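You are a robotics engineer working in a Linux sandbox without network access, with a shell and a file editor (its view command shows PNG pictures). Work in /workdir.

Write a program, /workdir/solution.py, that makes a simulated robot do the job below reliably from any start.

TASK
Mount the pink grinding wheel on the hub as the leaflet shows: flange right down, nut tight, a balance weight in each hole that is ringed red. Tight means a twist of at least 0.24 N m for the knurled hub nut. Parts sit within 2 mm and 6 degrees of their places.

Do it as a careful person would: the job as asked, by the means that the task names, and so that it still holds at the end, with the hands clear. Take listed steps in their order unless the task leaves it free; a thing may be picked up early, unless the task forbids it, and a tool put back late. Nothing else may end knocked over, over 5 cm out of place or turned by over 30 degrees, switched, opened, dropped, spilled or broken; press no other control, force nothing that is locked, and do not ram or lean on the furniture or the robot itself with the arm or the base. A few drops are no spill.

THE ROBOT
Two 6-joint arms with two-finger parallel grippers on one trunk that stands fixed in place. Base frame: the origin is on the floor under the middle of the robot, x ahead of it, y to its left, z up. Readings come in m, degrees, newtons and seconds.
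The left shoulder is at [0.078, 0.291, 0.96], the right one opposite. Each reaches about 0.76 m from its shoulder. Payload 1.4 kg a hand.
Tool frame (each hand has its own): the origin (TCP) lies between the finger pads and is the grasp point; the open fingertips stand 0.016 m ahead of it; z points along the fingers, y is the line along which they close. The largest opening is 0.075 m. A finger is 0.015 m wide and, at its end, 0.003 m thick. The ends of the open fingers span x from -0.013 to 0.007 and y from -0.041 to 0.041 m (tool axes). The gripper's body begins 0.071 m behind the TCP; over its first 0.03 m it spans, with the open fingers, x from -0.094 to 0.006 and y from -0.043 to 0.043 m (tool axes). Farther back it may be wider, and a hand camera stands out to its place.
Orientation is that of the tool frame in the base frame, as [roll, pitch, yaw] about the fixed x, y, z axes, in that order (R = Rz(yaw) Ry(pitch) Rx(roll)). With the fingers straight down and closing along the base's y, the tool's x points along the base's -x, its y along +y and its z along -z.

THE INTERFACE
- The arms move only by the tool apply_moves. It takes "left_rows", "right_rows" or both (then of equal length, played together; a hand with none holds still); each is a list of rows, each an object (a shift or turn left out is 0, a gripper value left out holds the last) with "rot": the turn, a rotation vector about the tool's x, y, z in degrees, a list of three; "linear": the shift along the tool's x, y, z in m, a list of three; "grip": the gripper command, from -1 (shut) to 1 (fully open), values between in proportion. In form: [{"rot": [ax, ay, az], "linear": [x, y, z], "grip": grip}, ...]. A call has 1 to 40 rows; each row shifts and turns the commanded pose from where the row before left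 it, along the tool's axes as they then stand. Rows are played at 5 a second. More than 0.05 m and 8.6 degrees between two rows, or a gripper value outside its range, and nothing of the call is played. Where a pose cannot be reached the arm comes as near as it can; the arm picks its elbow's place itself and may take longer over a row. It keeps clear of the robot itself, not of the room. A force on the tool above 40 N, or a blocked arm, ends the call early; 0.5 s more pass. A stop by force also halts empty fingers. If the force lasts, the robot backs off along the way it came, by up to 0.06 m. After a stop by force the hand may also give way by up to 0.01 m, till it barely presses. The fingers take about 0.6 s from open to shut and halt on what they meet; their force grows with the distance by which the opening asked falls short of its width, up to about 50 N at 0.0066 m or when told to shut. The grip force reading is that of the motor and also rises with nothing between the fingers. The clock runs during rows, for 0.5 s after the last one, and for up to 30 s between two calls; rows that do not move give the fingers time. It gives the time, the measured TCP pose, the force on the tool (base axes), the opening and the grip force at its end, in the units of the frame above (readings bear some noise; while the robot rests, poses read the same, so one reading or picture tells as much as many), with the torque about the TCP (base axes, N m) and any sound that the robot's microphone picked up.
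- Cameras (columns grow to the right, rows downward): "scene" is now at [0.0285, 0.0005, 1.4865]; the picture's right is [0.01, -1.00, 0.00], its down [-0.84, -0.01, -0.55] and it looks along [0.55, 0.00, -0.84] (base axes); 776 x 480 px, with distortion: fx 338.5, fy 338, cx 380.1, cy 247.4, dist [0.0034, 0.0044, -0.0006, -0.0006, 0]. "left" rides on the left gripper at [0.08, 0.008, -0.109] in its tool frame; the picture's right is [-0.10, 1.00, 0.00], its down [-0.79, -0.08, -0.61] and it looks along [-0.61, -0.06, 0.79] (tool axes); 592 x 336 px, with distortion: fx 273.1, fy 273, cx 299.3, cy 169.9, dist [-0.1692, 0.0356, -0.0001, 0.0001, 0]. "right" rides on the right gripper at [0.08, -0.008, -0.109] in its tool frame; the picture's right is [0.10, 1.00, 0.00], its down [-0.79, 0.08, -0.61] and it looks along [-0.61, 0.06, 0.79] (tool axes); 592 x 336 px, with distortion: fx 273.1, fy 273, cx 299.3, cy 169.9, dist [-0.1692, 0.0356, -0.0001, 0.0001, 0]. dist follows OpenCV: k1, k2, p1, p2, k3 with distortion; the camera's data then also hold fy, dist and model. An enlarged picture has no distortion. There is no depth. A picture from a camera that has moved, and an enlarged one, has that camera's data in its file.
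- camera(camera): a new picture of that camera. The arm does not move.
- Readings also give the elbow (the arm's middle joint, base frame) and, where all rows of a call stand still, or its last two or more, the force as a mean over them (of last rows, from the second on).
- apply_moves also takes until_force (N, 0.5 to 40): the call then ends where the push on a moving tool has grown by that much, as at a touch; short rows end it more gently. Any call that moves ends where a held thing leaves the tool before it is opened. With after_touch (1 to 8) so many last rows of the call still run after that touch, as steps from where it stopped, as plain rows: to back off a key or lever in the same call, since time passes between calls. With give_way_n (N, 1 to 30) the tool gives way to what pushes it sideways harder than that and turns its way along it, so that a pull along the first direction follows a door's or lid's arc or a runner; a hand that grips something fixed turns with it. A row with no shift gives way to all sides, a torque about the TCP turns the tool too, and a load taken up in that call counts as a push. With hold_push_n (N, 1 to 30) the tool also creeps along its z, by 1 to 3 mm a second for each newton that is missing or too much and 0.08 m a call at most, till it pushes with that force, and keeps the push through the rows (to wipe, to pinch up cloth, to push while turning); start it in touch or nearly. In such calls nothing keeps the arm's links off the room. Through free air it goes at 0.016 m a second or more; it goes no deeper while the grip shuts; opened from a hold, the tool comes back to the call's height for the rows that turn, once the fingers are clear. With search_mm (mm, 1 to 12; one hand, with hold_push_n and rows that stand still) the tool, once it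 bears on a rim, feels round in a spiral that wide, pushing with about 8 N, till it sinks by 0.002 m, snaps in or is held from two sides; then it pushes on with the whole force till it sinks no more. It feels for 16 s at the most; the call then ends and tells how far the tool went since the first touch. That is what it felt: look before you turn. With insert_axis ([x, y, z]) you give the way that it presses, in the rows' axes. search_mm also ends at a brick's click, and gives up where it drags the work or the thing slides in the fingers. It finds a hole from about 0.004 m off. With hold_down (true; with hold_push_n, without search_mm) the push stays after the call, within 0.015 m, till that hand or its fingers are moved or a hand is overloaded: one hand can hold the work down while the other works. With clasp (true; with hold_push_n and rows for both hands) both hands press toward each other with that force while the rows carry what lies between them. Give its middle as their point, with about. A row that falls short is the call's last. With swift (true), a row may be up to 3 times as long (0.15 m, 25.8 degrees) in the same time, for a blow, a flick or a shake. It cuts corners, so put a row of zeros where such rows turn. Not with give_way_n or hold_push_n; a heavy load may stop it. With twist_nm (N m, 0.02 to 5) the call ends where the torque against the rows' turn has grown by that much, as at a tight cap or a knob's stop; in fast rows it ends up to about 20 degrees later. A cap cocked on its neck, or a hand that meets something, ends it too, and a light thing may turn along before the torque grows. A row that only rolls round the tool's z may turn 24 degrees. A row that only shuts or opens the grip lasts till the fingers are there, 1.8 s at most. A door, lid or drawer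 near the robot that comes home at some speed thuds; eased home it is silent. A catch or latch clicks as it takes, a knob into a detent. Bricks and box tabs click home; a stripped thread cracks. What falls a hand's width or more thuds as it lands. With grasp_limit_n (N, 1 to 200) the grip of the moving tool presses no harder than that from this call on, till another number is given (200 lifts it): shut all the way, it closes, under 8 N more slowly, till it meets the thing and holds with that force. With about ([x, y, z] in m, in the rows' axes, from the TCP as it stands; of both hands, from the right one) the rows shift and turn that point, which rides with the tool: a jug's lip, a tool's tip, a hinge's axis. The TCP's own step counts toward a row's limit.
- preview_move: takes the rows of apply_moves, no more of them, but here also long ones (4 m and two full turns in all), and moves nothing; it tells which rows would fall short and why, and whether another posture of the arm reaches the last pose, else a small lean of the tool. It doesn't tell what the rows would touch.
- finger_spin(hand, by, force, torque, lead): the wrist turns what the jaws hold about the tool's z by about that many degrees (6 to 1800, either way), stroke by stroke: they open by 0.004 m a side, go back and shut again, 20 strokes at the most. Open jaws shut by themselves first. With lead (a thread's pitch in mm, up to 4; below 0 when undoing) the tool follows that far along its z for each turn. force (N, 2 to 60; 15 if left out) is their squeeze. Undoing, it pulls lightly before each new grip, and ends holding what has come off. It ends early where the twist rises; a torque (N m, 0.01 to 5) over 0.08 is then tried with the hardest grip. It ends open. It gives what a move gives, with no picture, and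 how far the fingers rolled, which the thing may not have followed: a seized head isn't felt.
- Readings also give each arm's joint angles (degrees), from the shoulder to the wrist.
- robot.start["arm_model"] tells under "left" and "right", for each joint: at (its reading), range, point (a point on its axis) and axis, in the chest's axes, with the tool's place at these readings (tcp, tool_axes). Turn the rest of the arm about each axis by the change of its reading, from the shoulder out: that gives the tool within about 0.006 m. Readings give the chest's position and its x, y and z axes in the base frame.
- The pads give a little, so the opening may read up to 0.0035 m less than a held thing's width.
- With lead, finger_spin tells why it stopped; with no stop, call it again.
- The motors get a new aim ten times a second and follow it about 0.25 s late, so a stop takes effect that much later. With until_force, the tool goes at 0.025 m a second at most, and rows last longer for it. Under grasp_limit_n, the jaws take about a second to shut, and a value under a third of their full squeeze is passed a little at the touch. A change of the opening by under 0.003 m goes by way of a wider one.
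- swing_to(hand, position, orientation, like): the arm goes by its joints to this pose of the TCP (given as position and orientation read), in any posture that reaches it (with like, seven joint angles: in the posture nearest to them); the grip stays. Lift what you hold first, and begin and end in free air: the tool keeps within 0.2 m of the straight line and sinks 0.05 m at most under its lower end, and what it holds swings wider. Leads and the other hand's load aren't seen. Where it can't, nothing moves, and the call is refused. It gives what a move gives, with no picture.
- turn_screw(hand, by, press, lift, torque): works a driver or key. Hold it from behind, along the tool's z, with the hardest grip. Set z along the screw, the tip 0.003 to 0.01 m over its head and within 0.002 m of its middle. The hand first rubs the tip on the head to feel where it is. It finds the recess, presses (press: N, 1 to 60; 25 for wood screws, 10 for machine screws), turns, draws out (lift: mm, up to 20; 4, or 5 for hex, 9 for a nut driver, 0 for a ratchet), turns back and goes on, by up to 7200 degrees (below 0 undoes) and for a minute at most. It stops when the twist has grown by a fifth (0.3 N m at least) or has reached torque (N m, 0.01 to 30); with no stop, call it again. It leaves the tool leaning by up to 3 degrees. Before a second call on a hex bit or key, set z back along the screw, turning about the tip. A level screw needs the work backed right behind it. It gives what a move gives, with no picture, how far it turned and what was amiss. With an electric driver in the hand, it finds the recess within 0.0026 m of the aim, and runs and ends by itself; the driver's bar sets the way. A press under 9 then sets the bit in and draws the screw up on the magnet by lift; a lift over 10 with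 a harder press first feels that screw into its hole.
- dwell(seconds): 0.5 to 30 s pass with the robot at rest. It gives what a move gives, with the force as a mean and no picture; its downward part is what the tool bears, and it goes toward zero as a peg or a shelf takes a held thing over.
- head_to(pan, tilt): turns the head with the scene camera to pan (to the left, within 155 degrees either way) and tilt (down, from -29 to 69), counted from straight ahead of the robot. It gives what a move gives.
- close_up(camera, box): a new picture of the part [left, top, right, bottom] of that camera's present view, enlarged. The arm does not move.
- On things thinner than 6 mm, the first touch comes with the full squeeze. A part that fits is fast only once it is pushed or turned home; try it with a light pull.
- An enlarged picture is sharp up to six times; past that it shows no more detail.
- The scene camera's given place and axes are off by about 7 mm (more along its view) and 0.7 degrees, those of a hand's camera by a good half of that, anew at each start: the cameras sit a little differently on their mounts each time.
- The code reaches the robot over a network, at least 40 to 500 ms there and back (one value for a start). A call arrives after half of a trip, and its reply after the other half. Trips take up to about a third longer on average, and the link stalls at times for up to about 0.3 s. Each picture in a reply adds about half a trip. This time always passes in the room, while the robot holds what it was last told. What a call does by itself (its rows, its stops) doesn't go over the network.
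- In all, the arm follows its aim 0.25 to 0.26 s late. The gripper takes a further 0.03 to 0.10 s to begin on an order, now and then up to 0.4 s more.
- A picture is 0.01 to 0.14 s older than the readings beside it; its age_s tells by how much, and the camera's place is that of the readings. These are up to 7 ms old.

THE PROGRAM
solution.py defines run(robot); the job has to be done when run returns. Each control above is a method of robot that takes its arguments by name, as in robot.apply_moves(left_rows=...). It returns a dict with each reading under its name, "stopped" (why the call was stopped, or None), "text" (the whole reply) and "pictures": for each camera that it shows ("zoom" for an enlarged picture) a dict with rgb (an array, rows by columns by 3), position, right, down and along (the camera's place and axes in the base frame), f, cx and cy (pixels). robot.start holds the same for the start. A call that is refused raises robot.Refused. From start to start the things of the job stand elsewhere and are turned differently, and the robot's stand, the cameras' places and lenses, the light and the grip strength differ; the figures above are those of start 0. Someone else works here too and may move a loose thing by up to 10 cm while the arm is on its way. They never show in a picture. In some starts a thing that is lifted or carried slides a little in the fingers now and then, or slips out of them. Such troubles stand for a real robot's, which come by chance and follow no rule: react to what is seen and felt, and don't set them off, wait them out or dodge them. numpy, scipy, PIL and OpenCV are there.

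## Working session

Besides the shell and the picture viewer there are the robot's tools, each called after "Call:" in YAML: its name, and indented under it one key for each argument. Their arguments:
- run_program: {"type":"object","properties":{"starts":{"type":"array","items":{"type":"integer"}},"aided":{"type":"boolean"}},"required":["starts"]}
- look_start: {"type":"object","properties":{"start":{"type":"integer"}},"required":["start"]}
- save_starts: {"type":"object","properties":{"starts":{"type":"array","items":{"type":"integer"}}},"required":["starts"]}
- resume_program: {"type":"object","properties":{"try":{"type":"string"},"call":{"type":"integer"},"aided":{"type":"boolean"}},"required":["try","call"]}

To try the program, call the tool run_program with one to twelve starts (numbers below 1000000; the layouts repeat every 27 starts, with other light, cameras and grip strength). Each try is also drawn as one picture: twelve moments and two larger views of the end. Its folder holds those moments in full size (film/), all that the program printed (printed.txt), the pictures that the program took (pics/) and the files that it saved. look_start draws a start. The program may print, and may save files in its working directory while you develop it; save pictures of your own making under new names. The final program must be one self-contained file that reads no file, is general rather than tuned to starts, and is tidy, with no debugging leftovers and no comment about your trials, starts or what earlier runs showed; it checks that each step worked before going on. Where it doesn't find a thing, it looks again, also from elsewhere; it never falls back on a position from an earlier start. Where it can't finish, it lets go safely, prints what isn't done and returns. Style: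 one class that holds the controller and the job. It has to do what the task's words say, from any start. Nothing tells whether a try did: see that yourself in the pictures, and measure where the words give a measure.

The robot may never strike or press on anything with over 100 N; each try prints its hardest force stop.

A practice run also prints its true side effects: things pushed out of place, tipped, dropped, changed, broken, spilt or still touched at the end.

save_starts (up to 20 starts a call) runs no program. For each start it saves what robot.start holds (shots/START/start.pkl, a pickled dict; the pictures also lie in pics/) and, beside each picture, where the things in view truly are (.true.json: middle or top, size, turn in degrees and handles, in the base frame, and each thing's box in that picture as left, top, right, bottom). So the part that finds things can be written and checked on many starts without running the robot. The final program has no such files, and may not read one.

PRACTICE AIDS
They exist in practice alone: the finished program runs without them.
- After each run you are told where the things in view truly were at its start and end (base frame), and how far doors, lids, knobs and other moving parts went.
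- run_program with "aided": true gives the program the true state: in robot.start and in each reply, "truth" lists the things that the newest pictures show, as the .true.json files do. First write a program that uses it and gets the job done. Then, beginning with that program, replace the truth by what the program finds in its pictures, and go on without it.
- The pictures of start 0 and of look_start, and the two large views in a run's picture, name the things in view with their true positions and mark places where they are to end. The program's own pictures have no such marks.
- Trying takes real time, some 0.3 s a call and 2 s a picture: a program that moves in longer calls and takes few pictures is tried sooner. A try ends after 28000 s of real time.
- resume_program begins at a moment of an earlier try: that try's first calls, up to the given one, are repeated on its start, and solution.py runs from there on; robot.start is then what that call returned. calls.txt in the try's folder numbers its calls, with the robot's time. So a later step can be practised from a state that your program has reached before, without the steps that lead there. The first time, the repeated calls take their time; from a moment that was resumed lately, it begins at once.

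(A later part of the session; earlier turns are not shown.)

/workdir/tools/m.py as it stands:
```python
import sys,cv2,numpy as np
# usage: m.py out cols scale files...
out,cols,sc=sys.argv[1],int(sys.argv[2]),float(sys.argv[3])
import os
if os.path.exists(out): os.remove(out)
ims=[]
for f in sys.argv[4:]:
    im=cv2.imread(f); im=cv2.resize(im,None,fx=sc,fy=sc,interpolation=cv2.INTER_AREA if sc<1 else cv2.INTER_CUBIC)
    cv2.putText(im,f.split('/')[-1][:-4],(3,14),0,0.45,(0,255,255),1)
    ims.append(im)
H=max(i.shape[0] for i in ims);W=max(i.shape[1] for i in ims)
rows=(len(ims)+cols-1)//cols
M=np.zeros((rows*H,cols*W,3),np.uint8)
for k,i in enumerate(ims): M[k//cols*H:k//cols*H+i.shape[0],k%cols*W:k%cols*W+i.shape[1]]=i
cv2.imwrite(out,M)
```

```bash
cd /workdir && echo == 216; awk -F'[][ ]' '$2>=275 && $2<=346' runs/091_start216/log.txt | grep -v "fit \| tap" | cut -c1-150; echo == 210;  awk -F'[][ ]' '$2>=868 && $2<=902' runs/091_start210/log.txt | cut -c1-170; echo ...; awk -F'[][ ]' '$2>=1440 && $2<=1488' runs/091_start210/log.txt | cut -c1-170
```

```text
== 216
[307 t561.6]   settle 35 calls, left [ 0.1  1.  -2.5 -0.3  0.1  0.2]
[308 t564.7]   grip (0,) 0.03 50.4
[309 t567.8]     follow l 2 [-46.  37.  94.  34. -16. -42.] err [ 0.14 -0.18  0.65 -0.38  0.1   0.19] bias [ 0.1 -0.2 -0.   0.   0.2  0.1] lag [0.5 1.
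[309 t567.8] PLACE ['left']
[310 t572.3]     follow l 3 [-31.  47.  49.  62.  -3.   1.] err [ 0.38  0.66 -0.45  0.68  0.05  0.11] bias [-0.  -0.4  0.1 -0.2  0.2  0. ] lag [0.5 1.
[311 t574.7]     follow l 1 [-31.  46.  58.  54.  -3.   1.] err [ 0.31  0.18  0.28 -0.36  0.03 -0.  ] bias [-0.  -0.5  0.  -0.1  0.2  0. ] lag [0.5 1.
[315 t574.7]   SIGHT from seat [ 2.2  1.3 33.2] axis [-0.8  0.9] yaw 150.3
[316 t580.9]     follow l 1 [-31.  47.  58.  54.  -2.   1.] err [-0.08 -0.2  -0.04 -0.03  0.01  0.01] bias [-0.  -0.4  0.  -0.1  0.2  0. ] lag [0.5 1.
[318 t580.9]   SIGHT from seat [-0.3  0.3 22.9] axis [0.4 0.9] yaw 150.1
[321 t585.3]   SIGHT from seat [-1.   0.8 12.2] axis [0.3 0.9] yaw 150.1
[324 t589.5]   SIGHT from seat [ 0.6 -0.3 18.4] axis [-0.4  1.5] yaw 150.1
[324 t589.5]   settle 11 calls, left [ 0.1 -0.   2.4  1.5  0.4 -0. ]
[325 t594.2]     dip 0.012 got [ 0.13  0.78 -0.23  0.15  0.18  0.09] lead [ 0.03  2.37  0.31 -0.11 -0.2  -0.05]
[327 t594.2]   SIGHT from seat [-0.4  0.3 12.9] axis [0.3 1.3] yaw 150.1
[330 t597.7]   SIGHT from seat [-0.4  0.5 12.2] axis [0.3 1.2] yaw 150.1
[331 t606.5]     work_in () got [-0.25  0.99  0.28 -0.68 -0.6   0.07] lead [-0.23 -0.16 -0.16  0.08 -0.62 -0.04]
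[333 t606.5]   SIGHT from seat [-0.8  0.1  2.5] axis [0.6 0.3] yaw 149.9
[333 t606.5] RELEASE ['left']
[336 t612.8]   grip (0.044,) 0.0441 0.0
[337 t615.5]     follow l 1 [-31.  47.  57.  58.  -3.   1.] err [ 0.08  0.6  -0.1   0.29 -0.09  0.18] bias [ 0.  -0.1  0.  -0.1  0.   0. ] lag [0.5 1.
[337 t615.5] SURVEY []
[338 t620.9]     follow l 1 [50. -5. 85. 80. -0.  0.] err [ 0.28  0.08 -0.23  0.05 -0.18  0.3 ] bias [-0.1 -0.2  0.1 -0.1  0.  -0.1] lag [0.4 1.6 1.  
[344 t624.8] INSPECT flange q 0.74 aside 0.1 height 0.7 tilt 0.3 yaw -0.5
[345 t624.8] INSPECT nut q 0.74 aside 0.3 height -4.5 tilt 0.4 yaw -0.1
== 210
[868 t1251.5]     follow l 1 [-27.  46.  67.  62.   9.  96.] err [-0.03 -0.14  2.91 -1.48  0.01 -0.02] bias [ 0.2  0.5 -2.   2.   0.3  0.3] lag [0.8 1.9 2.5 2.5 0.9 1.3]
[869 t1251.5]   fit x q 0.76 d [-0.  -0.2 -0.7  0.2 -0.2 -0.1] at [511.7  97.4 743.3] tilt 1.0
[870 t1251.5]   fit nut q 0.63 d [ 0.1 -0.1 -0.5  0.2  0.4  0. ] at [510.5  97.1 851.7] tilt 0.5
[871 t1254.0]     follow l 1 [-27.  45.  68.  62.   9.  96.] err [ 0.03 -0.28  2.98 -1.48  0.03  0.08] bias [ 0.2  0.5 -2.   2.   0.3  0.3] lag [0.8 1.9 2.5 2.5 0.9 1.3]
[872 t1254.0]   fit x q 0.78 d [ 0.1  0.3 -0.4  0.2 -0.1 -0.2] at [511.8  97.8 743.6] tilt 0.9
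[873 t1254.0]   fit nut q 0.63 d [ 0.1 -0.  -0.1  0.2  0.5  0. ] at [510.5  97.1 851.6] tilt 0.5
[874 t1256.5]     follow l 1 [-27.  45.  68.  62.   9.  96.] err [-0.1  -0.14  2.67 -1.23 -0.11 -0.07] bias [ 0.2  0.5 -2.   2.   0.3  0.3] lag [0.8 1.9 2.5 2.5 0.9 1.3]
[875 t1256.5]   fit x q 0.78 d [-0.2  0.  -0.6  0.4 -0.1 -0.1] at [511.6  97.6 743.4] tilt 1.0
[876 t1256.5]   fit nut q 0.62 d [ 0.1 -0.1 -0.2  0.3  0.4  0. ] at [510.6  97.1 851.4] tilt 0.6
[877 t1259.0]     follow l 1 [-27.  45.  69.  61.   9.  96.] err [ 0.08 -0.3   2.94 -1.53  0.06 -0.04] bias [ 0.2  0.5 -2.   2.   0.3  0.3] lag [0.8 1.9 2.5 2.5 0.9 1.3]
[878 t1259.0]   fit x q 0.79 d [ 0.3  0.6 -0.4  0.2 -0.   0. ] at [512.   98.2 743.6] tilt 0.9
[879 t1259.0]   fit nut q 0.63 d [ 0.1 -0.   0.   0.1  0.5  0. ] at [510.6  97.1 851.4] tilt 0.4
[880 t1261.7]     follow l 1 [-27.  45.  69.  61.   9.  96.] err [-0.   -0.09  2.33 -0.98  0.    0.02] bias [ 0.2  0.5 -2.   2.   0.3  0.3] lag [0.8 1.9 2.5 2.5 0.9 1.3]
[881 t1261.7]   fit x q 0.77 d [ 0.2  0.1 -0.3  0.2 -0.1 -0.1] at [512.   97.7 743.7] tilt 1.0
[882 t1261.7]   fit nut q 0.66 d [ 0.1 -0.1  0.8  0.2  0.5  0. ] at [510.6  97.1 852.2] tilt 0.5
[883 t1264.3]     follow l 1 [-27.  45.  69.  61.   9.  96.] err [-0.02 -0.05  2.46 -1.15  0.02  0.08] bias [ 0.2  0.5 -2.   2.   0.3  0.3] lag [0.8 1.9 2.5 2.5 0.9 1.3]
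[884 t1264.3]   fit x q 0.77 d [ 0.  -0.  -0.6  0.3 -0.1 -0.2] at [511.8  97.6 743.4] tilt 1.0
[885 t1264.3]   fit nut q 0.64 d [ 0.1 -0.1 -0.8  0.2  0.5  0. ] at [510.6  97.1 851.4] tilt 0.5
[886 t1266.8]     follow l 1 [-27.  45.  69.  61.   9.  96.] err [-0.1   0.02  2.16 -0.87 -0.01 -0.08] bias [ 0.2  0.5 -2.   2.   0.3  0.3] lag [0.8 1.9 2.5 2.5 0.9 1.3]
[887 t1266.8]   fit x q 0.79 d [-0.2 -0.4 -0.3  0.3 -0.  -0.2] at [511.5  97.1 743.7] tilt 0.9
[888 t1266.8]   fit nut q 0.67 d [ 0.1 -0.1  0.   0.2  0.5  0. ] at [510.6  97.1 851.4] tilt 0.5
[889 t1269.3]     follow l 1 [-27.  45.  69.  60.   9.  96.] err [ 0.28 -0.05  2.52 -1.19  0.03  0.1 ] bias [ 0.2  0.5 -2.   2.   0.3  0.3] lag [0.8 1.9 2.5 2.5 0.9 1.3]
[890 t1269.3]   fit x q 0.77 d [ 0.9  2.4 -0.5  0.3  0.   0.2] at [512.6  99.9 743.5] tilt 0.9
[891 t1269.3]   fit nut q 0.63 d [ 0.1 -0.1 -0.   0.3  0.6  0. ] at [510.6  97.1 851.4] tilt 0.6
[892 t1271.9]     follow l 1 [-27.  44.  69.  61.   9.  96.] err [-0.16 -0.25  2.41 -0.95  0.01  0.  ] bias [ 0.2  0.5 -2.   2.   0.3  0.3] lag [0.8 1.9 2.5 2.5 0.9 1.3]
[893 t1271.9]   fit x q 0.78 d [-0.7 -0.8 -0.6  0.3 -0.1 -0.3] at [511.   96.7 743.4] tilt 1.0
[894 t1271.9]   fit nut q 0.63 d [ 0.1 -0.1  0.   0.2  0.5  0. ] at [510.6  97.1 851.5] tilt 0.5
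[895 t1274.4]     follow l 1 [-27.  44.  70.  60.   9.  96.] err [-0.08 -0.12  2.49 -1.22 -0.1  -0.13] bias [ 0.2  0.5 -2.   2.   0.3  0.3] lag [0.8 1.9 2.5 2.5 0.9 1.3]
[896 t1274.4]   fit x q 0.78 d [ 0.   0.  -0.3  0.4 -0.1 -0.1] at [511.7  97.6 743.7] tilt 1.0
[897 t1274.4]   fit nut q 0.64 d [ 0.1 -0.1  0.   0.2  0.5  0. ] at [510.6  97.1 851.5] tilt 0.5
[898 t1277.0]     follow l 1 [-27.  44.  71.  59.   9.  96.] err [ 0.16 -0.38  3.29 -1.95  0.09  0.1 ] bias [ 0.2  0.5 -2.   2.   0.3  0.3] lag [0.8 1.9 2.5 2.5 0.9 1.3]
[898 t1277.0]   settle 60 calls, left [ 6.7 -4.8 12.1  1.7  3.6 -0.1]
[899 t1282.8]   grip (0,) 0.033 54.7
[900 t1282.8] TEXT apply_moves ['stopped in row 8 (left hand): the force on the tool passed its limit at 40 N (the readings are from after the stop); the commanded pose i
[900 t1285.1]   STOPPED at [-27.1  49.4  60.5  61.3   8.3  65.3] F [0.5, 0.3, 0.2] rows 32 [[54.3, 55.1, 66.4], [54.2, 55.2, 65.5], [54.2, 55.4, 64.5]]
[901 t1286.0]   RESYNC at [-27.   49.4  60.4  61.5   8.2  65.1] cmd [-26.9  49.9  58.5  63.    8.6  65.6] F [-7.8, 2.9, -4.5]
[901 t1286.0] PROBLEM the force on the tool passed its limit at 40 N (the readings are from after the stop); the commanded pose is now the measured one.
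[902 t1287.2]   grip (0.044,) 0.0439 0.0
...
[1440 t2106.1]     tap [ 0.    0.   -0.95 -0.07  0.11  0.  ] got [ 0.01 -0.04  0.39 -1.14  0.04  0.01]
[1441 t2106.1]   fit x q 0.80 d [-0.2  0.4 -0.5  0.2 -0.1 -0. ] at [511.5  98.  743.5] tilt 0.9
[1442 t2106.1]   fit nut q 0.67 d [ 0.1 -0.  -0.   0.2  0.2  0. ] at [510.5  97.1 852.5] tilt 0.7
[1443 t2108.4]     follow l 1 [-27.  51.  57.  71.  10.  96.] err [-0.05  0.02  1.32 -0.54  0.02 -0.03] bias [ 0.2  0.4 -1.8  1.3 -0.   0.3] lag [0.6 1.3 2.1 1.9 0.8 1.5]
[1444 t2108.4]   fit x q 0.81 d [ 0.1 -0.4  0.   0.2 -0.1 -0.2] at [511.8  97.2 744. ] tilt 0.9
[1445 t2108.4]   fit nut q 0.67 d [ 0.1 -0.   0.   0.1  0.2  0. ] at [510.5  97.1 852.5] tilt 0.6
[1446 t2110.7]     follow l 1 [-27.  51.  56.  72.   9.  96.] err [ 0.01  0.    0.58  0.14 -0.16 -0.03] bias [ 0.2  0.4 -1.9  1.3 -0.   0.3] lag [0.6 1.3 2.2 1.9 0.8 1.5]
[1447 t2110.7]   fit x q 0.80 d [ 1.   0.6 -0.5  0.3 -0.2  0. ] at [512.7  98.2 743.5] tilt 1.1
[1448 t2110.7]   fit nut q 0.67 d [ 0.1 -0.   0.1  0.2  0.3  0. ] at [510.6  97.1 852.6] tilt 0.7
[1449 t2113.5]     tap [ 0.    0.   -0.58 -0.27  0.    0.  ] got [ 0.01 -0.11  0.98 -0.97  0.11 -0.01]
[1450 t2113.5]   fit x q 0.80 d [-0.6 -0.  -0.5  0.1 -0.  -0.2] at [511.2  97.6 743.5] tilt 0.8
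[1451 t2113.5]   fit nut q 0.66 d [ 0.1 -0.  -0.1  0.2  0.2  0. ] at [510.5  97.1 852.5] tilt 0.6
[1452 t2115.9]     follow l 1 [-27.  51.  56.  72.  10.  96.] err [0.03 0.08 0.83 0.05 0.06 0.06] bias [ 0.2  0.4 -2.   1.3 -0.   0.3] lag [0.6 1.3 2.2 1.9 0.8 1.5]
[1453 t2115.9]   fit x q 0.79 d [-0.1  0.1 -0.4  0.1  0.  -0.1] at [511.6  97.7 743.6] tilt 0.8
[1454 t2115.9]   fit nut q 0.62 d [-0.1  0.1  0.6 -0.1 -0.3 -0. ] at [510.4  97.2 853.1] tilt 1.0
[1455 t2118.1]     tap [ 0.    0.   -0.96  0.    0.    0.  ] got [-0.16 -0.19  0.44 -0.66 -0.13 -0.07]
[1456 t2118.1]   fit x q 0.80 d [-0.3 -0.4 -0.3  0.2 -0.2 -0.1] at [511.5  97.2 743.7] tilt 1.0
[1457 t2118.1]   fit nut q 0.64 d [ 0.  -0.  -0.7  0.1  0.2  0. ] at [510.5  97.1 852.5] tilt 0.6
[1458 t2120.8]     tap [ 0.    0.   -1.11  0.52  0.    0.  ] got [ 0.21  0.02  0.96 -0.29  0.1  -0.03]
[1459 t2120.8]   fit x q 0.80 d [ 0.7  1.3 -0.1  0.1 -0.1  0. ] at [512.5  98.9 743.9] tilt 0.9
[1460 t2120.8]   fit nut q 0.60 d [-0.1  0.1  0.4 -0.3 -0.6 -0. ] at [510.3  97.2 852.8] tilt 1.3
[1461 t2123.4]     follow l 1 [-27.  51.  56.  72.  10.  96.] err [-0.04 -0.07  0.47  0.09 -0.07  0.05] bias [ 0.2  0.4 -2.   1.3 -0.   0.3] lag [0.6 1.3 2.2 1.9 0.8 1.5]
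[1462 t2123.4]   fit x q 0.81 d [ 0.1  0.  -1.1  0.2 -0.1 -0.2] at [511.9  97.6 742.9] tilt 0.9
[1463 t2123.4]   fit nut q 0.64 d [-0.1  0.1 -0.3 -0.1 -0.4 -0. ] at [510.4  97.2 852.5] tilt 1.1
[1463 t2123.4]   settle 26 calls, left [ 2.3 -1.1  0.9 -0.1 -0.1 -0.1]
[1464 t2125.3]   grip (0,) 0.0307 55.4
[1465 t2131.2]   TWIST 21 -0.06 Mz -0.06 turned -16 nut h 8.5
[1467 t2133.7]   grip (0.048,) 0.0477 0.1
[1468 t2136.2]     follow l 5 [-24.  50.  57.  71. -10. -89.] err [ 0.1  -0.74  0.39 -0.06  0.4  -0.36] bias [ 0.2  0.5 -2.   1.3 -0.2  0.4] lag [0.6 1.4 2.3 1.9 0.9 1.4]
[1469 t2136.2]   fit x q 0.35 d [ 6.6  9.6 -2.7  2.8 -2.4  0.4] at [518.4 107.2 741.3] tilt 4.4
[1470 t2136.2]   fit x q 0.75 d [ 5.1  6.7  0.5  0.2 -0.2  0.6] at [516.8 104.3 744.5] tilt 1.0
[1471 t2136.2]   fit nut q 0.11 d [-0.  -0.  -4.6  0.1 -0.1  0. ] at [510.5  97.2 847.9] tilt 0.9
[1472 t2139.4]     follow l 1 [-25.  50.  57.  69. -12. -89.] err [-0.05 -0.32  0.59 -1.35  0.34 -0.02] bias [ 0.2  0.5 -2.   1.7 -0.3  0.4] lag [0.6 1.4 2.3 1.6 1.  1.4]
[1473 t2139.4]   fit x q 0.76 d [-3.5  0.4 -1.4 -0.1  0.7 -0.1] at [508.3  98.  742.6] tilt 0.1
[1474 t2139.4]   fit nut q 0.15 d [-0.   0.  -5.6 -0.1  0.1 -0. ] at [510.5  97.2 846.9] tilt 0.7
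[1475 t2142.2]     tap [0.21 0.   0.29 1.01 0.   0.  ] got [ 0.45 -0.01  0.99  1.28  0.07 -0.08]
[1476 t2142.2]   fit x q 0.77 d [ 0.3 -0.3 -0.  -0.2  0.1  0.1] at [512.   97.3 744. ] tilt 0.6
[1477 t2142.2]   fit nut q 0.14 d [ 0.  -0.  -5.9 -0.1  0.3  0. ] at [510.5  97.2 846.7] tilt 0.5
[1478 t2145.0]     tap [ 0.    0.   -0.73 -0.27  0.59  0.  ] got [ 0.05  0.02 -0.02 -0.4   0.62  0.11]
[1479 t2145.0]   fit x q 0.77 d [-0.3  0.4 -0.5 -0.1  0.2 -0. ] at [511.4  98.  743.5] tilt 0.6
[1480 t2145.0]   fit nut q 0.13 d [ 0.  -0.  -5.8 -0.   0.3  0. ] at [510.5  97.2 846.7] tilt 0.5
[1481 t2147.2]     tap [ 0.    0.   -0.64  0.    0.    0.  ] got [-0.02  0.08  0.36  0.15  0.09 -0.02]
[1482 t2147.2]   fit x q 0.77 d [-0.  -1.1  0.2 -0.3  0.1  0. ] at [511.7  96.5 744.2] tilt 0.6
[1483 t2147.2]   fit nut q 0.17 d [ 0.  -0.  -5.9  0.1  0.2  0. ] at [510.5  97.2 846.6] tilt 0.6
[1484 t2149.7]     follow l 1 [-24.  50.  58.  70. -11. -89.] err [ 0.03 -0.05  0.3  -0.01  0.   -0.08] bias [ 0.2  0.5 -2.   1.7 -0.3  0.4] lag [0.6 1.4 2.3 1.6 1.  1.4]
[1485 t2149.7]   fit x q 0.76 d [ 0.4 -0.1 -0.1 -0.2  0.   0.1] at [512.1  97.5 743.9] tilt 0.7
[1486 t2149.7]   fit nut q 0.14 d [ 0.  -0.  -5.2  0.   0.1  0. ] at [510.5  97.2 847.4] tilt 0.6
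[1486 t2149.7]   settle 18 calls, left [ 0.8 -0.4  1.1 -0.3  0.6 -0.5]
[1487 t2151.6]   grip (0,) 0.015 55.3
[1487 t2151.6] PROBLEM the fingers missed the nut.
[1488 t2152.9]   grip (0.03,) 0.0304 0.0
```

```bash
cd /workdir && awk -F'[][ ]' '$2>=268 && $2<=866' runs/091_start210/log.txt | grep "follow\|TWIST [0-9][0-9]\|TEXT" | sed 's/  */ /g' | cut -c1-150 | head -90; R=runs/091_start216; ls $R | grep "nut.jpg" | tr '\n' ' '; python3 tools/m.py /tmp/a.png 3 0.8 $R/fit0263_nut.jpg $R/fit0268_nut.jpg $R/fit0307_nut.jpg $R/fit0324_nut.jpg $R/fit0333_nut.jpg $R/fit0345_nut.jpg
```

```text
[270 t368.0] follow l 1 [-26. 54. 42. 83. -11. -89.] err [-0.82 0.37 0.2 0.06 -0.07 -0.09] bias [ 0.1 0.1 -0.4 0.1 -0. -0. ] lag [0.3 1.4 0.8 1.3 0.9 
[272 t371.2] follow l 1 [-24. 52. 54. 72. -11. -87.] err [-0.12 0.97 -1.09 0.12 0.05 -0.01] bias [ 0.1 -0.1 -0.1 0. -0. -0. ] lag [0.3 1.6 1. 1.3 0.9 
[273 t372.9] follow l 1 [-24. 51. 55. 72. -11. -87.] err [-0.06 0.35 -0.13 -0.22 0.06 0.06] bias [ 0.1 -0.2 -0.1 0.1 -0. -0. ] lag [0.3 1.7 1. 1.3 0.9
[282 t380.2] follow l 1 [-24. 53. 52. 74. -11. -87.] err [ 0.03 -0.2 0.63 -0.33 -0.1 -0.08] bias [ 0.1 -0.2 -0.2 0.1 -0. -0. ] lag [0.3 1.7 1.1 1.3 0.
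[286 t382.1] TEXT apply_moves ['stopped in row 3 (left hand): the torque grew by the amount asked; the commanded pose is now the measured one']
[287 t384.3] TWIST 25 0.34 Mz 0.01 turned 5 nut h 9.0
[290 t388.7] follow l 2 [-24. 50. 57. 70. -11. -87.] err [ 0.06 -0.36 -0.3 -0.12 -0.16 0.23] bias [ 0.1 -0.1 -0.2 0.1 -0. -0.1] lag [0.3 1.6 1.1 1.4 0
[352 t479.3] follow l 26 [-24. 51. 55. 72. -11. -87.] err [0.01 0.04 0. 0.23 0.24 0.23] bias [ 0.1 -0.1 -0.2 0.1 -0.1 -0.1] lag [0.3 1.6 1.1 1.3 0.9 1
[356 t481.2] TEXT apply_moves ['stopped in row 3 (left hand): the torque grew by the amount asked; the commanded pose is now the measured one']
[357 t483.4] TWIST 25 0.34 Mz 0.02 turned 196 nut h 8.2
[360 t487.8] follow l 2 [-24. 50. 57. 70. -11. -87.] err [-0.09 0.13 -0.26 0.47 0.16 0.03] bias [ 0.1 -0.2 -0.2 0. -0.1 -0.1] lag [0.3 1.6 1.1 1.3 0.9
[416 t572.7] follow l 26 [-24. 51. 56. 70. -11. -87.] err [-0.18 0.37 -0.3 0.19 -0.06 0.37] bias [ 0.2 -0.2 -0.1 0. -0.1 -0.2] lag [0.3 1.5 1. 1.3 0.9
[420 t584.9] TWIST 25 0.08 Mz 0.08 turned 571 nut h 7.4
[423 t594.4] follow l 26 [-24. 51. 56. 70. -11. -87.] err [-0.34 0.41 -0.52 0.2 -0.36 -0.14] bias [ 0.2 -0.3 -0. -0. 0. -0.1] lag [0.4 1.5 1. 1.2 0.8 
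[427 t606.6] TWIST 25 0.08 Mz 0.08 turned 757 nut h 6.6
[430 t616.2] follow l 26 [-24. 51. 56. 70. -11. -87.] err [-0.18 0.04 -0.05 0.09 -0.01 0.11] bias [ 0.3 -0.3 -0. -0. 0. -0.2] lag [0.4 1.5 1. 1.2 0.8 
[434 t629.2] TWIST 25 0.11 Mz 0.11 turned 944 nut h 5.9
[437 t638.6] follow l 26 [-24. 51. 57. 69. -11. -87.] err [-0.27 -0.03 0.47 -0.47 -0.3 0.1 ] bias [ 0.3 -0.3 -0.1 0. 0.1 -0.2] lag [0.4 1.5 1. 1.3 0.8
[441 t648.9] TWIST 25 0.1 Mz 0.1 turned 1131 nut h 5.1
[444 t658.2] follow l 26 [-24. 51. 57. 69. -11. -87.] err [-0.31 0.52 0.56 -0.72 -0.15 -0.03] bias [ 0.4 -0.4 -0.2 0.2 0.1 -0.2] lag [0.5 1.4 1.1 1.4 
[447 t660.5] follow l 1 [-24. 51. 57. 70. -11. -87.] err [-0.03 -0.15 0.64 -0.28 0.21 0.12] bias [ 0.4 -0.4 -0.3 0.2 0.1 -0.2] lag [0.5 1.4 1.1 1.4 0.
[451 t673.6] TWIST 25 0.12 Mz 0.12 turned 1318 nut h 4.2
[454 t683.2] follow l 26 [-24. 51. 58. 69. -11. -87.] err [-0.19 0.06 0.98 -0.59 -0.05 -0. ] bias [ 0.4 -0.4 -0.5 0.3 0.1 -0.2] lag [0.5 1.4 1.2 1.4 0
[461 t698.1] TWIST 25 0.13 Mz 0.13 turned 1505 nut h 3.5
[464 t707.6] follow l 26 [-25. 51. 57. 70. -11. -87.] err [-0.39 0.13 0.28 -0.07 0. -0.28] bias [ 0.5 -0.4 -0.5 0.3 0.1 -0.1] lag [0.5 1.4 1.2 1.4 0.8
[477 t725.0] TWIST 25 0.11 Mz 0.11 turned 1692 nut h 2.7
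[480 t734.4] follow l 26 [-24. 51. 57. 69. -11. -88.] err [-0.3 0.07 -0.11 -0.33 -0.04 -0.23] bias [ 0.5 -0.4 -0.5 0.4 0.1 -0.1] lag [0.5 1.4 1.2 1.5 
[490 t752.0] TWIST 25 0.1 Mz 0.1 turned 1878 nut h 1.8
[493 t761.4] follow l 26 [-24. 51. 57. 70. -11. -87.] err [-0.13 0.37 -0.41 0.08 -0.22 -0.16] bias [ 0.6 -0.5 -0.4 0.4 0.2 -0.1] lag [0.6 1.4 1.2 1.5 
[497 t772.8] TWIST 25 0.13 Mz 0.13 turned 2066 nut h 1.2
[500 t782.4] follow l 26 [-24. 51. 57. 69. -11. -87.] err [-0.16 0.28 -0.25 -0.04 -0.07 0.08] bias [ 0.6 -0.5 -0.4 0.4 0.2 -0.1] lag [0.6 1.3 1.2 1.5 
[504 t784.8] TEXT apply_moves ['stopped in row 18 (left hand): the torque grew by the amount asked; the commanded pose is now the measured one']
[505 t792.3] TWIST 25 0.34 Mz -0.04 turned 2175 nut h 0.4
[508 t799.5] follow l 16 [-24. 50. 57. 70. -10. -87.] err [ 0.37 -0.62 -0.34 0.57 0.36 0.26] bias [ 0.5 -0.4 -0.3 0.3 0.1 -0.1] lag [0.5 1.4 1.1 1.4 0
[511 t801.9] follow l 1 [-24. 50. 58. 69. -11. -87.] err [ 0.13 0.02 -0.51 0.36 -0.14 -0.05] bias [ 0.5 -0.4 -0.1 0.2 0.1 -0.1] lag [0.5 1.4 1.3 1.5 0
[528 t829.3] follow l 21 [-26. 51. 56. 71. 9. 97.] err [ 0.29 0.33 -0.86 0.78 0.03 -0.65] bias [ 0.4 -0.5 0. 0. 0.1 0.1] lag [0.6 1.4 1.2 1.4 0.8 1.2]
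[542 t847.5] TWIST 25 -0.11 Mz -0.11 turned 2042 nut h 0.0
[545 t857.1] follow l 26 [-27. 52. 55. 71. 9. 98.] err [ 0.26 0.01 -0.89 0.43 -0. -0.21] bias [ 0.4 -0.5 0.2 -0.1 0.1 0.2] lag [0.7 1.4 1.1 1.4 0.8 1.
[558 t874.0] TWIST 25 -0.1 Mz -0.1 turned 1855 nut h 0.6
[561 t883.4] follow l 26 [-27. 52. 57. 70. 10. 98.] err [ 0.33 0.29 0.12 -0.21 0.08 -0.18] bias [ 0.3 -0.6 0.2 -0. 0.1 0.2] lag [0.7 1.3 1.1 1.4 0.8 1
[571 t897.3] TWIST 25 -0.11 Mz -0.11 turned 1667 nut h 1.4
[574 t906.7] follow l 26 [-27. 51. 57. 70. 9. 98.] err [ 0.08 -0.08 0.65 -0.82 -0.25 -0.16] bias [ 0.3 -0.6 0. 0.1 0.1 0.2] lag [0.7 1.3 1.2 1.5 0.8 1
[581 t918.2] TWIST 25 -0.1 Mz -0.1 turned 1480 nut h 2.2
[584 t927.6] follow l 26 [-27. 50. 58. 69. 10. 98.] err [ 0.34 -0.49 1.38 -0.84 -0.02 0.02] bias [ 0.2 -0.5 -0.1 0.3 0.1 0.2] lag [0.8 1.3 1.2 1.6 0.8
[596 t938.5] follow l 1 [-27. 50. 59. 69. 10. 98.] err [-0.06 0.06 0.85 -0.22 -0.16 0.01] bias [ 0.2 -0.5 -0.2 0.3 0.1 0.2] lag [0.8 1.3 1.3 1.6 0.8 1
[602 t943.7] follow l 1 [-27. 50. 59. 69. 10. 98.] err [-0.15 -0.15 1.08 -0.56 -0.07 -0.04] bias [ 0.2 -0.5 -0.4 0.4 0.1 0.2] lag [0.8 1.3 1.4 1.6 0.8
[614 t954.7] follow l 1 [-27. 50. 59. 69. 10. 98.] err [-0.02 -0.05 1.43 -0.4 0.14 0.06] bias [ 0.2 -0.5 -0.5 0.4 0.1 0.2] lag [0.8 1.3 1.4 1.6 0.8 1.
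[617 t957.0] follow l 1 [-27. 50. 59. 69. 10. 98.] err [ 0.07 -0.08 1. -0.15 -0.11 -0.07] bias [ 0.2 -0.5 -0.6 0.4 0.1 0.2] lag [0.8 1.3 1.5 1.6 0.8 1
[624 t968.4] TWIST 25 -0.08 Mz -0.08 turned 1292 nut h 3.4
[627 t978.1] follow l 26 [-27. 51. 57. 71. 9. 98.] err [ 0.2 -0.51 1.51 -0.97 -0.1 -0.15] bias [ 0.2 -0.5 -0.7 0.5 0.2 0.3] lag [0.8 1.4 1.6 1.7 0.8 1
[639 t988.8] follow l 1 [-27. 51. 58. 70. 10. 98.] err [ 0.27 -0.08 1.33 -0.48 0.09 0.04] bias [ 0.2 -0.5 -0.8 0.6 0.2 0.3] lag [0.8 1.4 1.6 1.7 0.8 1
[645 t993.8] follow l 1 [-27. 51. 56. 70. 10. 98.] err [ 0.13 -0.03 -0.07 -0.4 -0.06 0.01] bias [ 0.2 -0.5 -0.8 0.7 0.2 0.3] lag [0.8 1.4 1.6 1.6 0.8 
[651 t999.0] follow l 1 [-27. 51. 58. 70. 10. 98.] err [ 0.02 0.01 1.46 -0.42 0.08 0.16] bias [ 0.2 -0.5 -1. 0.7 0.2 0.3] lag [0.8 1.4 1.7 1.6 0.8 1.3
[654 t1001.3] follow l 1 [-27. 51. 57. 70. 10. 98.] err [ 0.06 -0.06 0.11 -0.34 0.08 -0.01] bias [ 0.2 -0.5 -1. 0.7 0.2 0.3] lag [0.8 1.4 1.7 1.6 0.8 
[658 t1010.1] TWIST 25 -0.09 Mz -0.09 turned 1105 nut h 3.8
[661 t1019.9] follow l 26 [-27. 51. 56. 71. 10. 98.] err [ 0.15 -1.03 1.35 -1.23 0.12 -0.08] bias [ 0.1 -0.3 -1.1 0.8 0.1 0.3] lag [0.8 1.5 1.8 1.7 0.
[667 t1025.1] follow l 1 [-27. 51. 58. 70. 10. 98.] err [ 0.1 0.16 1.14 -0.22 -0.07 -0.05] bias [ 0.1 -0.3 -1.2 0.8 0.1 0.3] lag [0.8 1.5 1.8 1.7 0.8 
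[670 t1027.5] follow l 1 [-27. 50. 58. 70. 10. 98.] err [-0.04 -0.1 0.87 -0.22 0.1 -0.02] bias [ 0.1 -0.3 -1.3 0.9 0.1 0.3] lag [0.8 1.5 1.9 1.7 0.8 1
[676 t1032.1] follow l 1 [-27. 50. 59. 70. 10. 98.] err [-0.04 0.02 1.46 -0.48 0.16 0.03] bias [ 0.1 -0.3 -1.5 0.9 0.1 0.3] lag [0.8 1.5 1.9 1.7 0.8 1
[679 t1034.4] follow l 1 [-27. 50. 59. 69. 10. 98.] err [-0. -0.14 2.07 -0.86 -0.09 -0.03] bias [ 0.1 -0.3 -1.5 1. 0.1 0.3] lag [0.8 1.5 2. 1.8 0.8 1.
[682 t1036.9] follow l 1 [-27. 50. 59. 69. 10. 98.] err [ 0.04 -0.11 1.68 -0.78 -0.05 -0.03] bias [ 0.1 -0.3 -1.6 1. 0.1 0.3] lag [0.8 1.5 2. 1.8 0.8 
[685 t1039.4] follow l 1 [-27. 50. 60. 69. 10. 98.] err [ 0.06 -0.17 2.38 -1.05 0.11 0. ] bias [ 0.1 -0.3 -1.7 1.1 0.1 0.3] lag [0.8 1.5 2. 1.8 0.8 1.
[688 t1041.9] follow l 1 [-27. 50. 59. 70. 10. 98.] err [-0.12 -0.02 0.94 0.04 -0.13 0.02] bias [ 0.1 -0.3 -1.7 1.1 0.1 0.3] lag [0.8 1.5 2.1 1.8 0.8 
[694 t1046.9] follow l 1 [-27. 50. 58. 69. 10. 98.] err [ 0.11 0.06 0.2 -0.23 -0.18 -0. ] bias [ 0.1 -0.3 -1.8 1.1 0.1 0.3] lag [0.8 1.5 2.1 1.9 0.8 1
[698 t1055.7] TWIST 25 -0.09 Mz -0.09 turned 917 nut h 4.5
[701 t1065.4] follow l 26 [-27. 51. 56. 71. 9. 98.] err [-0.08 -0.8 1.31 -0.86 -0.16 -0.14] bias [ 0.1 -0.2 -1.9 1.2 0.2 0.3] lag [0.8 1.5 2.2 1.9 0.8
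[705 t1074.2] TWIST 25 -0.12 Mz -0.12 turned 729 nut h 5.3
[708 t1083.8] follow l 26 [-27. 50. 58. 71. 10. 98.] err [-0.07 -1.77 3.26 -1.45 -0. 0.08] bias [ 0.2 -0. -2. 1.4 0.2 0.3] lag [0.8 1.6 2.2 2. 0.8 1.3
[711 t1086.3] follow l 1 [-27. 50. 61. 67. 10. 98.] err [-0.25 -0.18 2.89 -2.67 -0.03 -0.1 ] bias [ 0.2 -0. -2. 1.7 0.2 0.3] lag [0.8 1.6 2.2 1.8 0.8 
[714 t1088.8] follow l 1 [-27. 49. 61. 68. 10. 98.] err [ 0.28 -0.18 2.75 -1.48 0.1 0.15] bias [ 0.2 -0. -2. 1.8 0.2 0.3] lag [0.8 1.6 2.3 1.8 0.8 1.3
[717 t1091.2] follow l 1 [-27. 49. 60. 68. 10. 98.] err [ 0.02 -0.12 1.71 -0.76 -0.1 -0.03] bias [ 0.2 -0. -2. 1.9 0.2 0.3] lag [0.8 1.6 2.4 1.9 0.8 1
[720 t1093.5] follow l 1 [-27. 49. 61. 68. 9. 98.] err [-0.1 -0.27 2.58 -0.96 -0.05 -0.09] bias [ 0.2 -0. -2. 2. 0.2 0.3] lag [0.8 1.6 2.4 2. 0.8 1.3]
[723 t1096.1] follow l 1 [-27. 49. 62. 68. 10. 98.] err [ 0.08 -0.08 2.39 -0.87 0.04 -0.01] bias [ 0.2 -0. -2. 2. 0.2 0.3] lag [0.8 1.6 2.4 2. 0.8 1.3
[726 t1098.5] follow l 1 [-27. 48. 63. 67. 10. 98.] err [ 0.04 -0.55 3.23 -1.52 0.07 0.11] bias [ 0.2 -0. -2. 2. 0.2 0.3] lag [0.8 1.6 2.5 2. 0.8 1.3]
[729 t1101.0] follow l 1 [-27. 48. 63. 67. 10. 98.] err [ 0.07 -0. 2.24 -0.71 -0.03 0.05] bias [ 0.2 -0. -2. 2. 0.2 0.3] lag [0.8 1.6 2.5 2.1 0.8 1.3]
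[732 t1103.5] follow l 1 [-27. 48. 63. 67. 9. 98.] err [-0.11 -0.3 2.6 -0.99 -0.08 -0.07] bias [ 0.2 -0. -2. 2. 0.2 0.3] lag [0.8 1.6 2.5 2.1 0.8 1.3]
[735 t1106.0] follow l 1 [-27. 47. 64. 66. 9. 98.] err [-0.15 -0.61 2.76 -1.09 -0.01 -0.02] bias [ 0.2 -0. -2. 2. 0.2 0.3] lag [0.8 1.6 2.5 2.1 0.8 1.
[738 t1108.5] follow l 1 [-27. 47. 65. 65. 10. 98.] err [ 0.04 -0.21 2.48 -0.71 0.05 0.04] bias [ 0.2 -0. -2. 2. 0.2 0.3] lag [0.8 1.6 2.5 2.1 0.8 1.3
[741 t1110.9] follow l 1 [-27. 47. 65. 65. 10. 98.] err [ 0.27 -0.42 2.31 -0.66 0.04 -0. ] bias [ 0.2 -0. -2. 2. 0.2 0.3] lag [0.8 1.6 2.5 2.2 0.8 1.3
[744 t1113.5] follow l 1 [-27. 47. 64. 65. 9. 98.] err [-0.11 0.03 1.08 0.12 -0.1 0.05] bias [ 0.2 -0. -2. 2. 0.2 0.3] lag [0.8 1.6 2.5 2.2 0.8 1.3]
[750 t1118.7] follow l 1 [-27. 46. 66. 64. 9. 98.] err [ 0.14 -0.1 1.72 -0.31 -0.07 0. ] bias [ 0.2 -0. -2. 2. 0.2 0.3] lag [0.8 1.6 2.5 2.2 0.8 1.3]
[753 t1121.2] follow l 1 [-27. 46. 67. 63. 9. 98.] err [-0.08 -0.32 2.34 -0.8 0.11 0.09] bias [ 0.2 -0. -2. 2. 0.2 0.3] lag [0.8 1.6 2.5 2.2 0.8 1.3]
[756 t1123.7] follow l 1 [-27. 45. 68. 62. 9. 98.] err [-0.03 -0.28 2.47 -0.72 -0.11 0. ] bias [ 0.2 -0. -2. 2. 0.2 0.3] lag [0.8 1.6 2.5 2.2 0.8 1.3]
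[759 t1126.2] follow l 1 [-27. 45. 68. 62. 9. 98.] err [ 0.02 -0.26 2.2 -0.71 0.08 -0.04] bias [ 0.2 -0. -2. 2. 0.2 0.3] lag [0.8 1.6 2.5 2.2 0.8 1.3]
[762 t1128.7] follow l 1 [-27. 45. 68. 62. 9. 98.] err [-0.03 -0.09 1.51 -0.28 -0.07 -0.08] bias [ 0.2 -0. -2. 2. 0.2 0.3] lag [0.8 1.6 2.5 2.2 0.8 1.
[765 t1131.2] follow l 1 [-27. 45. 68. 61. 9. 98.] err [ 0.31 0.03 1.51 -0.49 0.14 0.09] bias [ 0.2 -0. -2. 2. 0.2 0.3] lag [0.8 1.6 2.5 2.2 0.8 1.3]
[768 t1133.7] follow l 1 [-27. 45. 68. 62. 9. 98.] err [-0.17 -0.13 1.84 -0.24 -0.07 0.05] bias [ 0.2 -0. -2. 2. 0.2 0.3] lag [0.8 1.6 2.5 2.2 0.8 1.3
[770 t1146.7] TWIST 25 -0.09 Mz -0.09 turned 541 nut h 6.4
[773 t1157.0] follow l 26 [-27. 50. 56. 72. 9. 98.] err [-0.06 -2.77 4.34 -1.88 -0.16 0.13] bias [ 0.2 0.2 -2. 1.6 0.2 0.3] lag [0.8 1.8 2.3 2.1 0.8 1
[776 t1159.5] follow l 1 [-27. 50. 59. 69. 9. 97.] err [-0.01 -0.41 2.99 -2.1 -0.04 -0.08] bias [ 0.2 0.2 -2. 1.8 0.2 0.3] lag [0.8 1.8 2.3 1.9 0.8 1.
fit0013_nut.jpg fit0108_nut.jpg fit0141_nut.jpg fit0168_nut.jpg fit0238_nut.jpg fit0243_nut.jpg fit0246_nut.jpg fit0248_nut.jpg fit0250_nut.jpg fit0262_nut.jpg fit0263_nut.jpg fit0268_nut.jpg fit0271_nut.jpg fit0273_nut.jpg fit0275_nut.jpg fit0277_nut.jpg fit0279_nut.jpg fit0281_nut.jpg fit0283_nut.jpg fit0285_nut.jpg fit0287_nut.jpg fit0289_nut.jpg fit0291_nut.jpg fit0293_nut.jpg fit0295_nut.jpg fit0297_nut.jpg fit0299_nut.jpg fit0301_nut.jpg fit0303_nut.jpg fit0305_nut.jpg fit0307_nut.jpg fit0313_nut.jpg fit0315_nut.jpg fit0318_nut.jpg fit0321_nut.jpg fit0324_nut.jpg fit0327_nut.jpg fit0330_nut.jpg fit0333_nut.jpg fit0345_nut.jpg fit0346_nut.jpg fit0347_nut.jpg fit0348_nut.jpg fit0349_nut.jpg fit0350_nut.jpg fit0354_nut.jpg fit0355_nut.jpg fit0356_nut.jpg fit0357_nut.jpg fit0358_nut.jpg fit0363_nut.jpg fit0364_nut.jpg fit0365_nut.jpg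 fit0366_nut.jpg fit0367_nut.jpg fit0371_nut.jpg fit0372_nut.jpg fit0373_nut.jpg fit0374_nut.jpg fit0375_nut.jpg fit0380_nut.jpg fit0389_nut.jpg fit0390_nut.jpg fit0391_nut.jpg fit0392_nut.jpg fit0393_nut.jpg fit0394_nut.jpg fit0398_nut.jpg fit0399_nut.jpg fit0400_nut.jpg fit0401_nut.jpg fit0402_nut.jpg fit0407_nut.jpg fit0408_nut.jpg fit0409_nut.jpg fit0410_nut.jpg fit0411_nut.jpg fit0415_nut.jpg fit0416_nut.jpg fit0417_nut.jpg fit0418_nut.jpg fit0419_nut.jpg fit0424_nut.jpg fit0433_nut.jpg fit0434_nut.jpg fit0435_nut.jpg fit0436_nut.jpg fit0437_nut.jpg fit0438_nut.jpg fit0442_nut.jpg fit0443_nut.jpg fit0444_nut.jpg fit0445_nut.jpg fit0446_nut.jpg fit0451_nut.jpg fit0452_nut.jpg fit0453_nut.jpg fit0454_nut.jpg fit0455_nut.jpg fit0459_nut.jpg fit0460_nut.jpg fit0461_nut.jpg fit0462_nut.jpg fit0463_nut.jpg fit0468_nut.jpg fit0477_nut.jpg fit0478_nut.jpg fit0479_nut.jpg fit0480_nut.jpg fit0481_nut.jpg fit0482_nut.jpg fit0486_nut.jpg fit0487_nut.jpg fit0488_nut.jpg fit0489_nut.jpg fit0490_nut.jpg fit0495_nut.jpg fit0496_nut.jpg fit0497_nut.jpg fit0498_nut.jpg fit0499_nut.jpg fit0503_nut.jpg fit0504_nut.jpg fit0505_nut.jpg fit0506_nut.jpg fit0507_nut.jpg fit0512_nut.jpg fit0521_nut.jpg fit0522_nut.jpg fit0523_nut.jpg fit0524_nut.jpg fit0525_nut.jpg fit0526_nut.jpg fit0530_nut.jpg fit0531_nut.jpg fit0532_nut.jpg fit0533_nut.jpg fit0534_nut.jpg fit0539_nut.jpg fit0540_nut.jpg fit0541_nut.jpg fit0542_nut.jpg fit0543_nut.jpg fit0547_nut.jpg fit0548_nut.jpg fit0549_nut.jpg fit0550_nut.jpg fit0551_nut.jpg fit0556_nut.jpg fit0565_nut.jpg fit0566_nut.jpg fit0567_nut.jpg fit0568_nut.jpg fit0569_nut.jpg fit0570_nut.jpg fit0574_nut.jpg fit0575_nut.jpg fit0576_nut.jpg fit0577_nut.jpg fit0578_nut.jpg fit0583_nut.jpg fit0584_nut.jpg fit0585_nut.jpg fit0586_nut.jpg fit0587_nut.jpg fit0591_nut.jpg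 fit0592_nut.jpg fit0593_nut.jpg fit0594_nut.jpg fit0595_nut.jpg fit0600_nut.jpg fit0609_nut.jpg fit0610_nut.jpg fit0611_nut.jpg fit0612_nut.jpg fit0613_nut.jpg fit0614_nut.jpg fit0618_nut.jpg fit0619_nut.jpg fit0620_nut.jpg fit0621_nut.jpg fit0622_nut.jpg fit0627_nut.jpg fit0628_nut.jpg fit0629_nut.jpg fit0630_nut.jpg fit0631_nut.jpg fit0635_nut.jpg fit0636_nut.jpg fit0637_nut.jpg fit0638_nut.jpg fit0639_nut.jpg fit0644_nut.jpg fit0645_nut.jpg fit0654_nut.jpg fit0655_nut.jpg fit0656_nut.jpg fit0657_nut.jpg fit0658_nut.jpg fit0659_nut.jpg 
```

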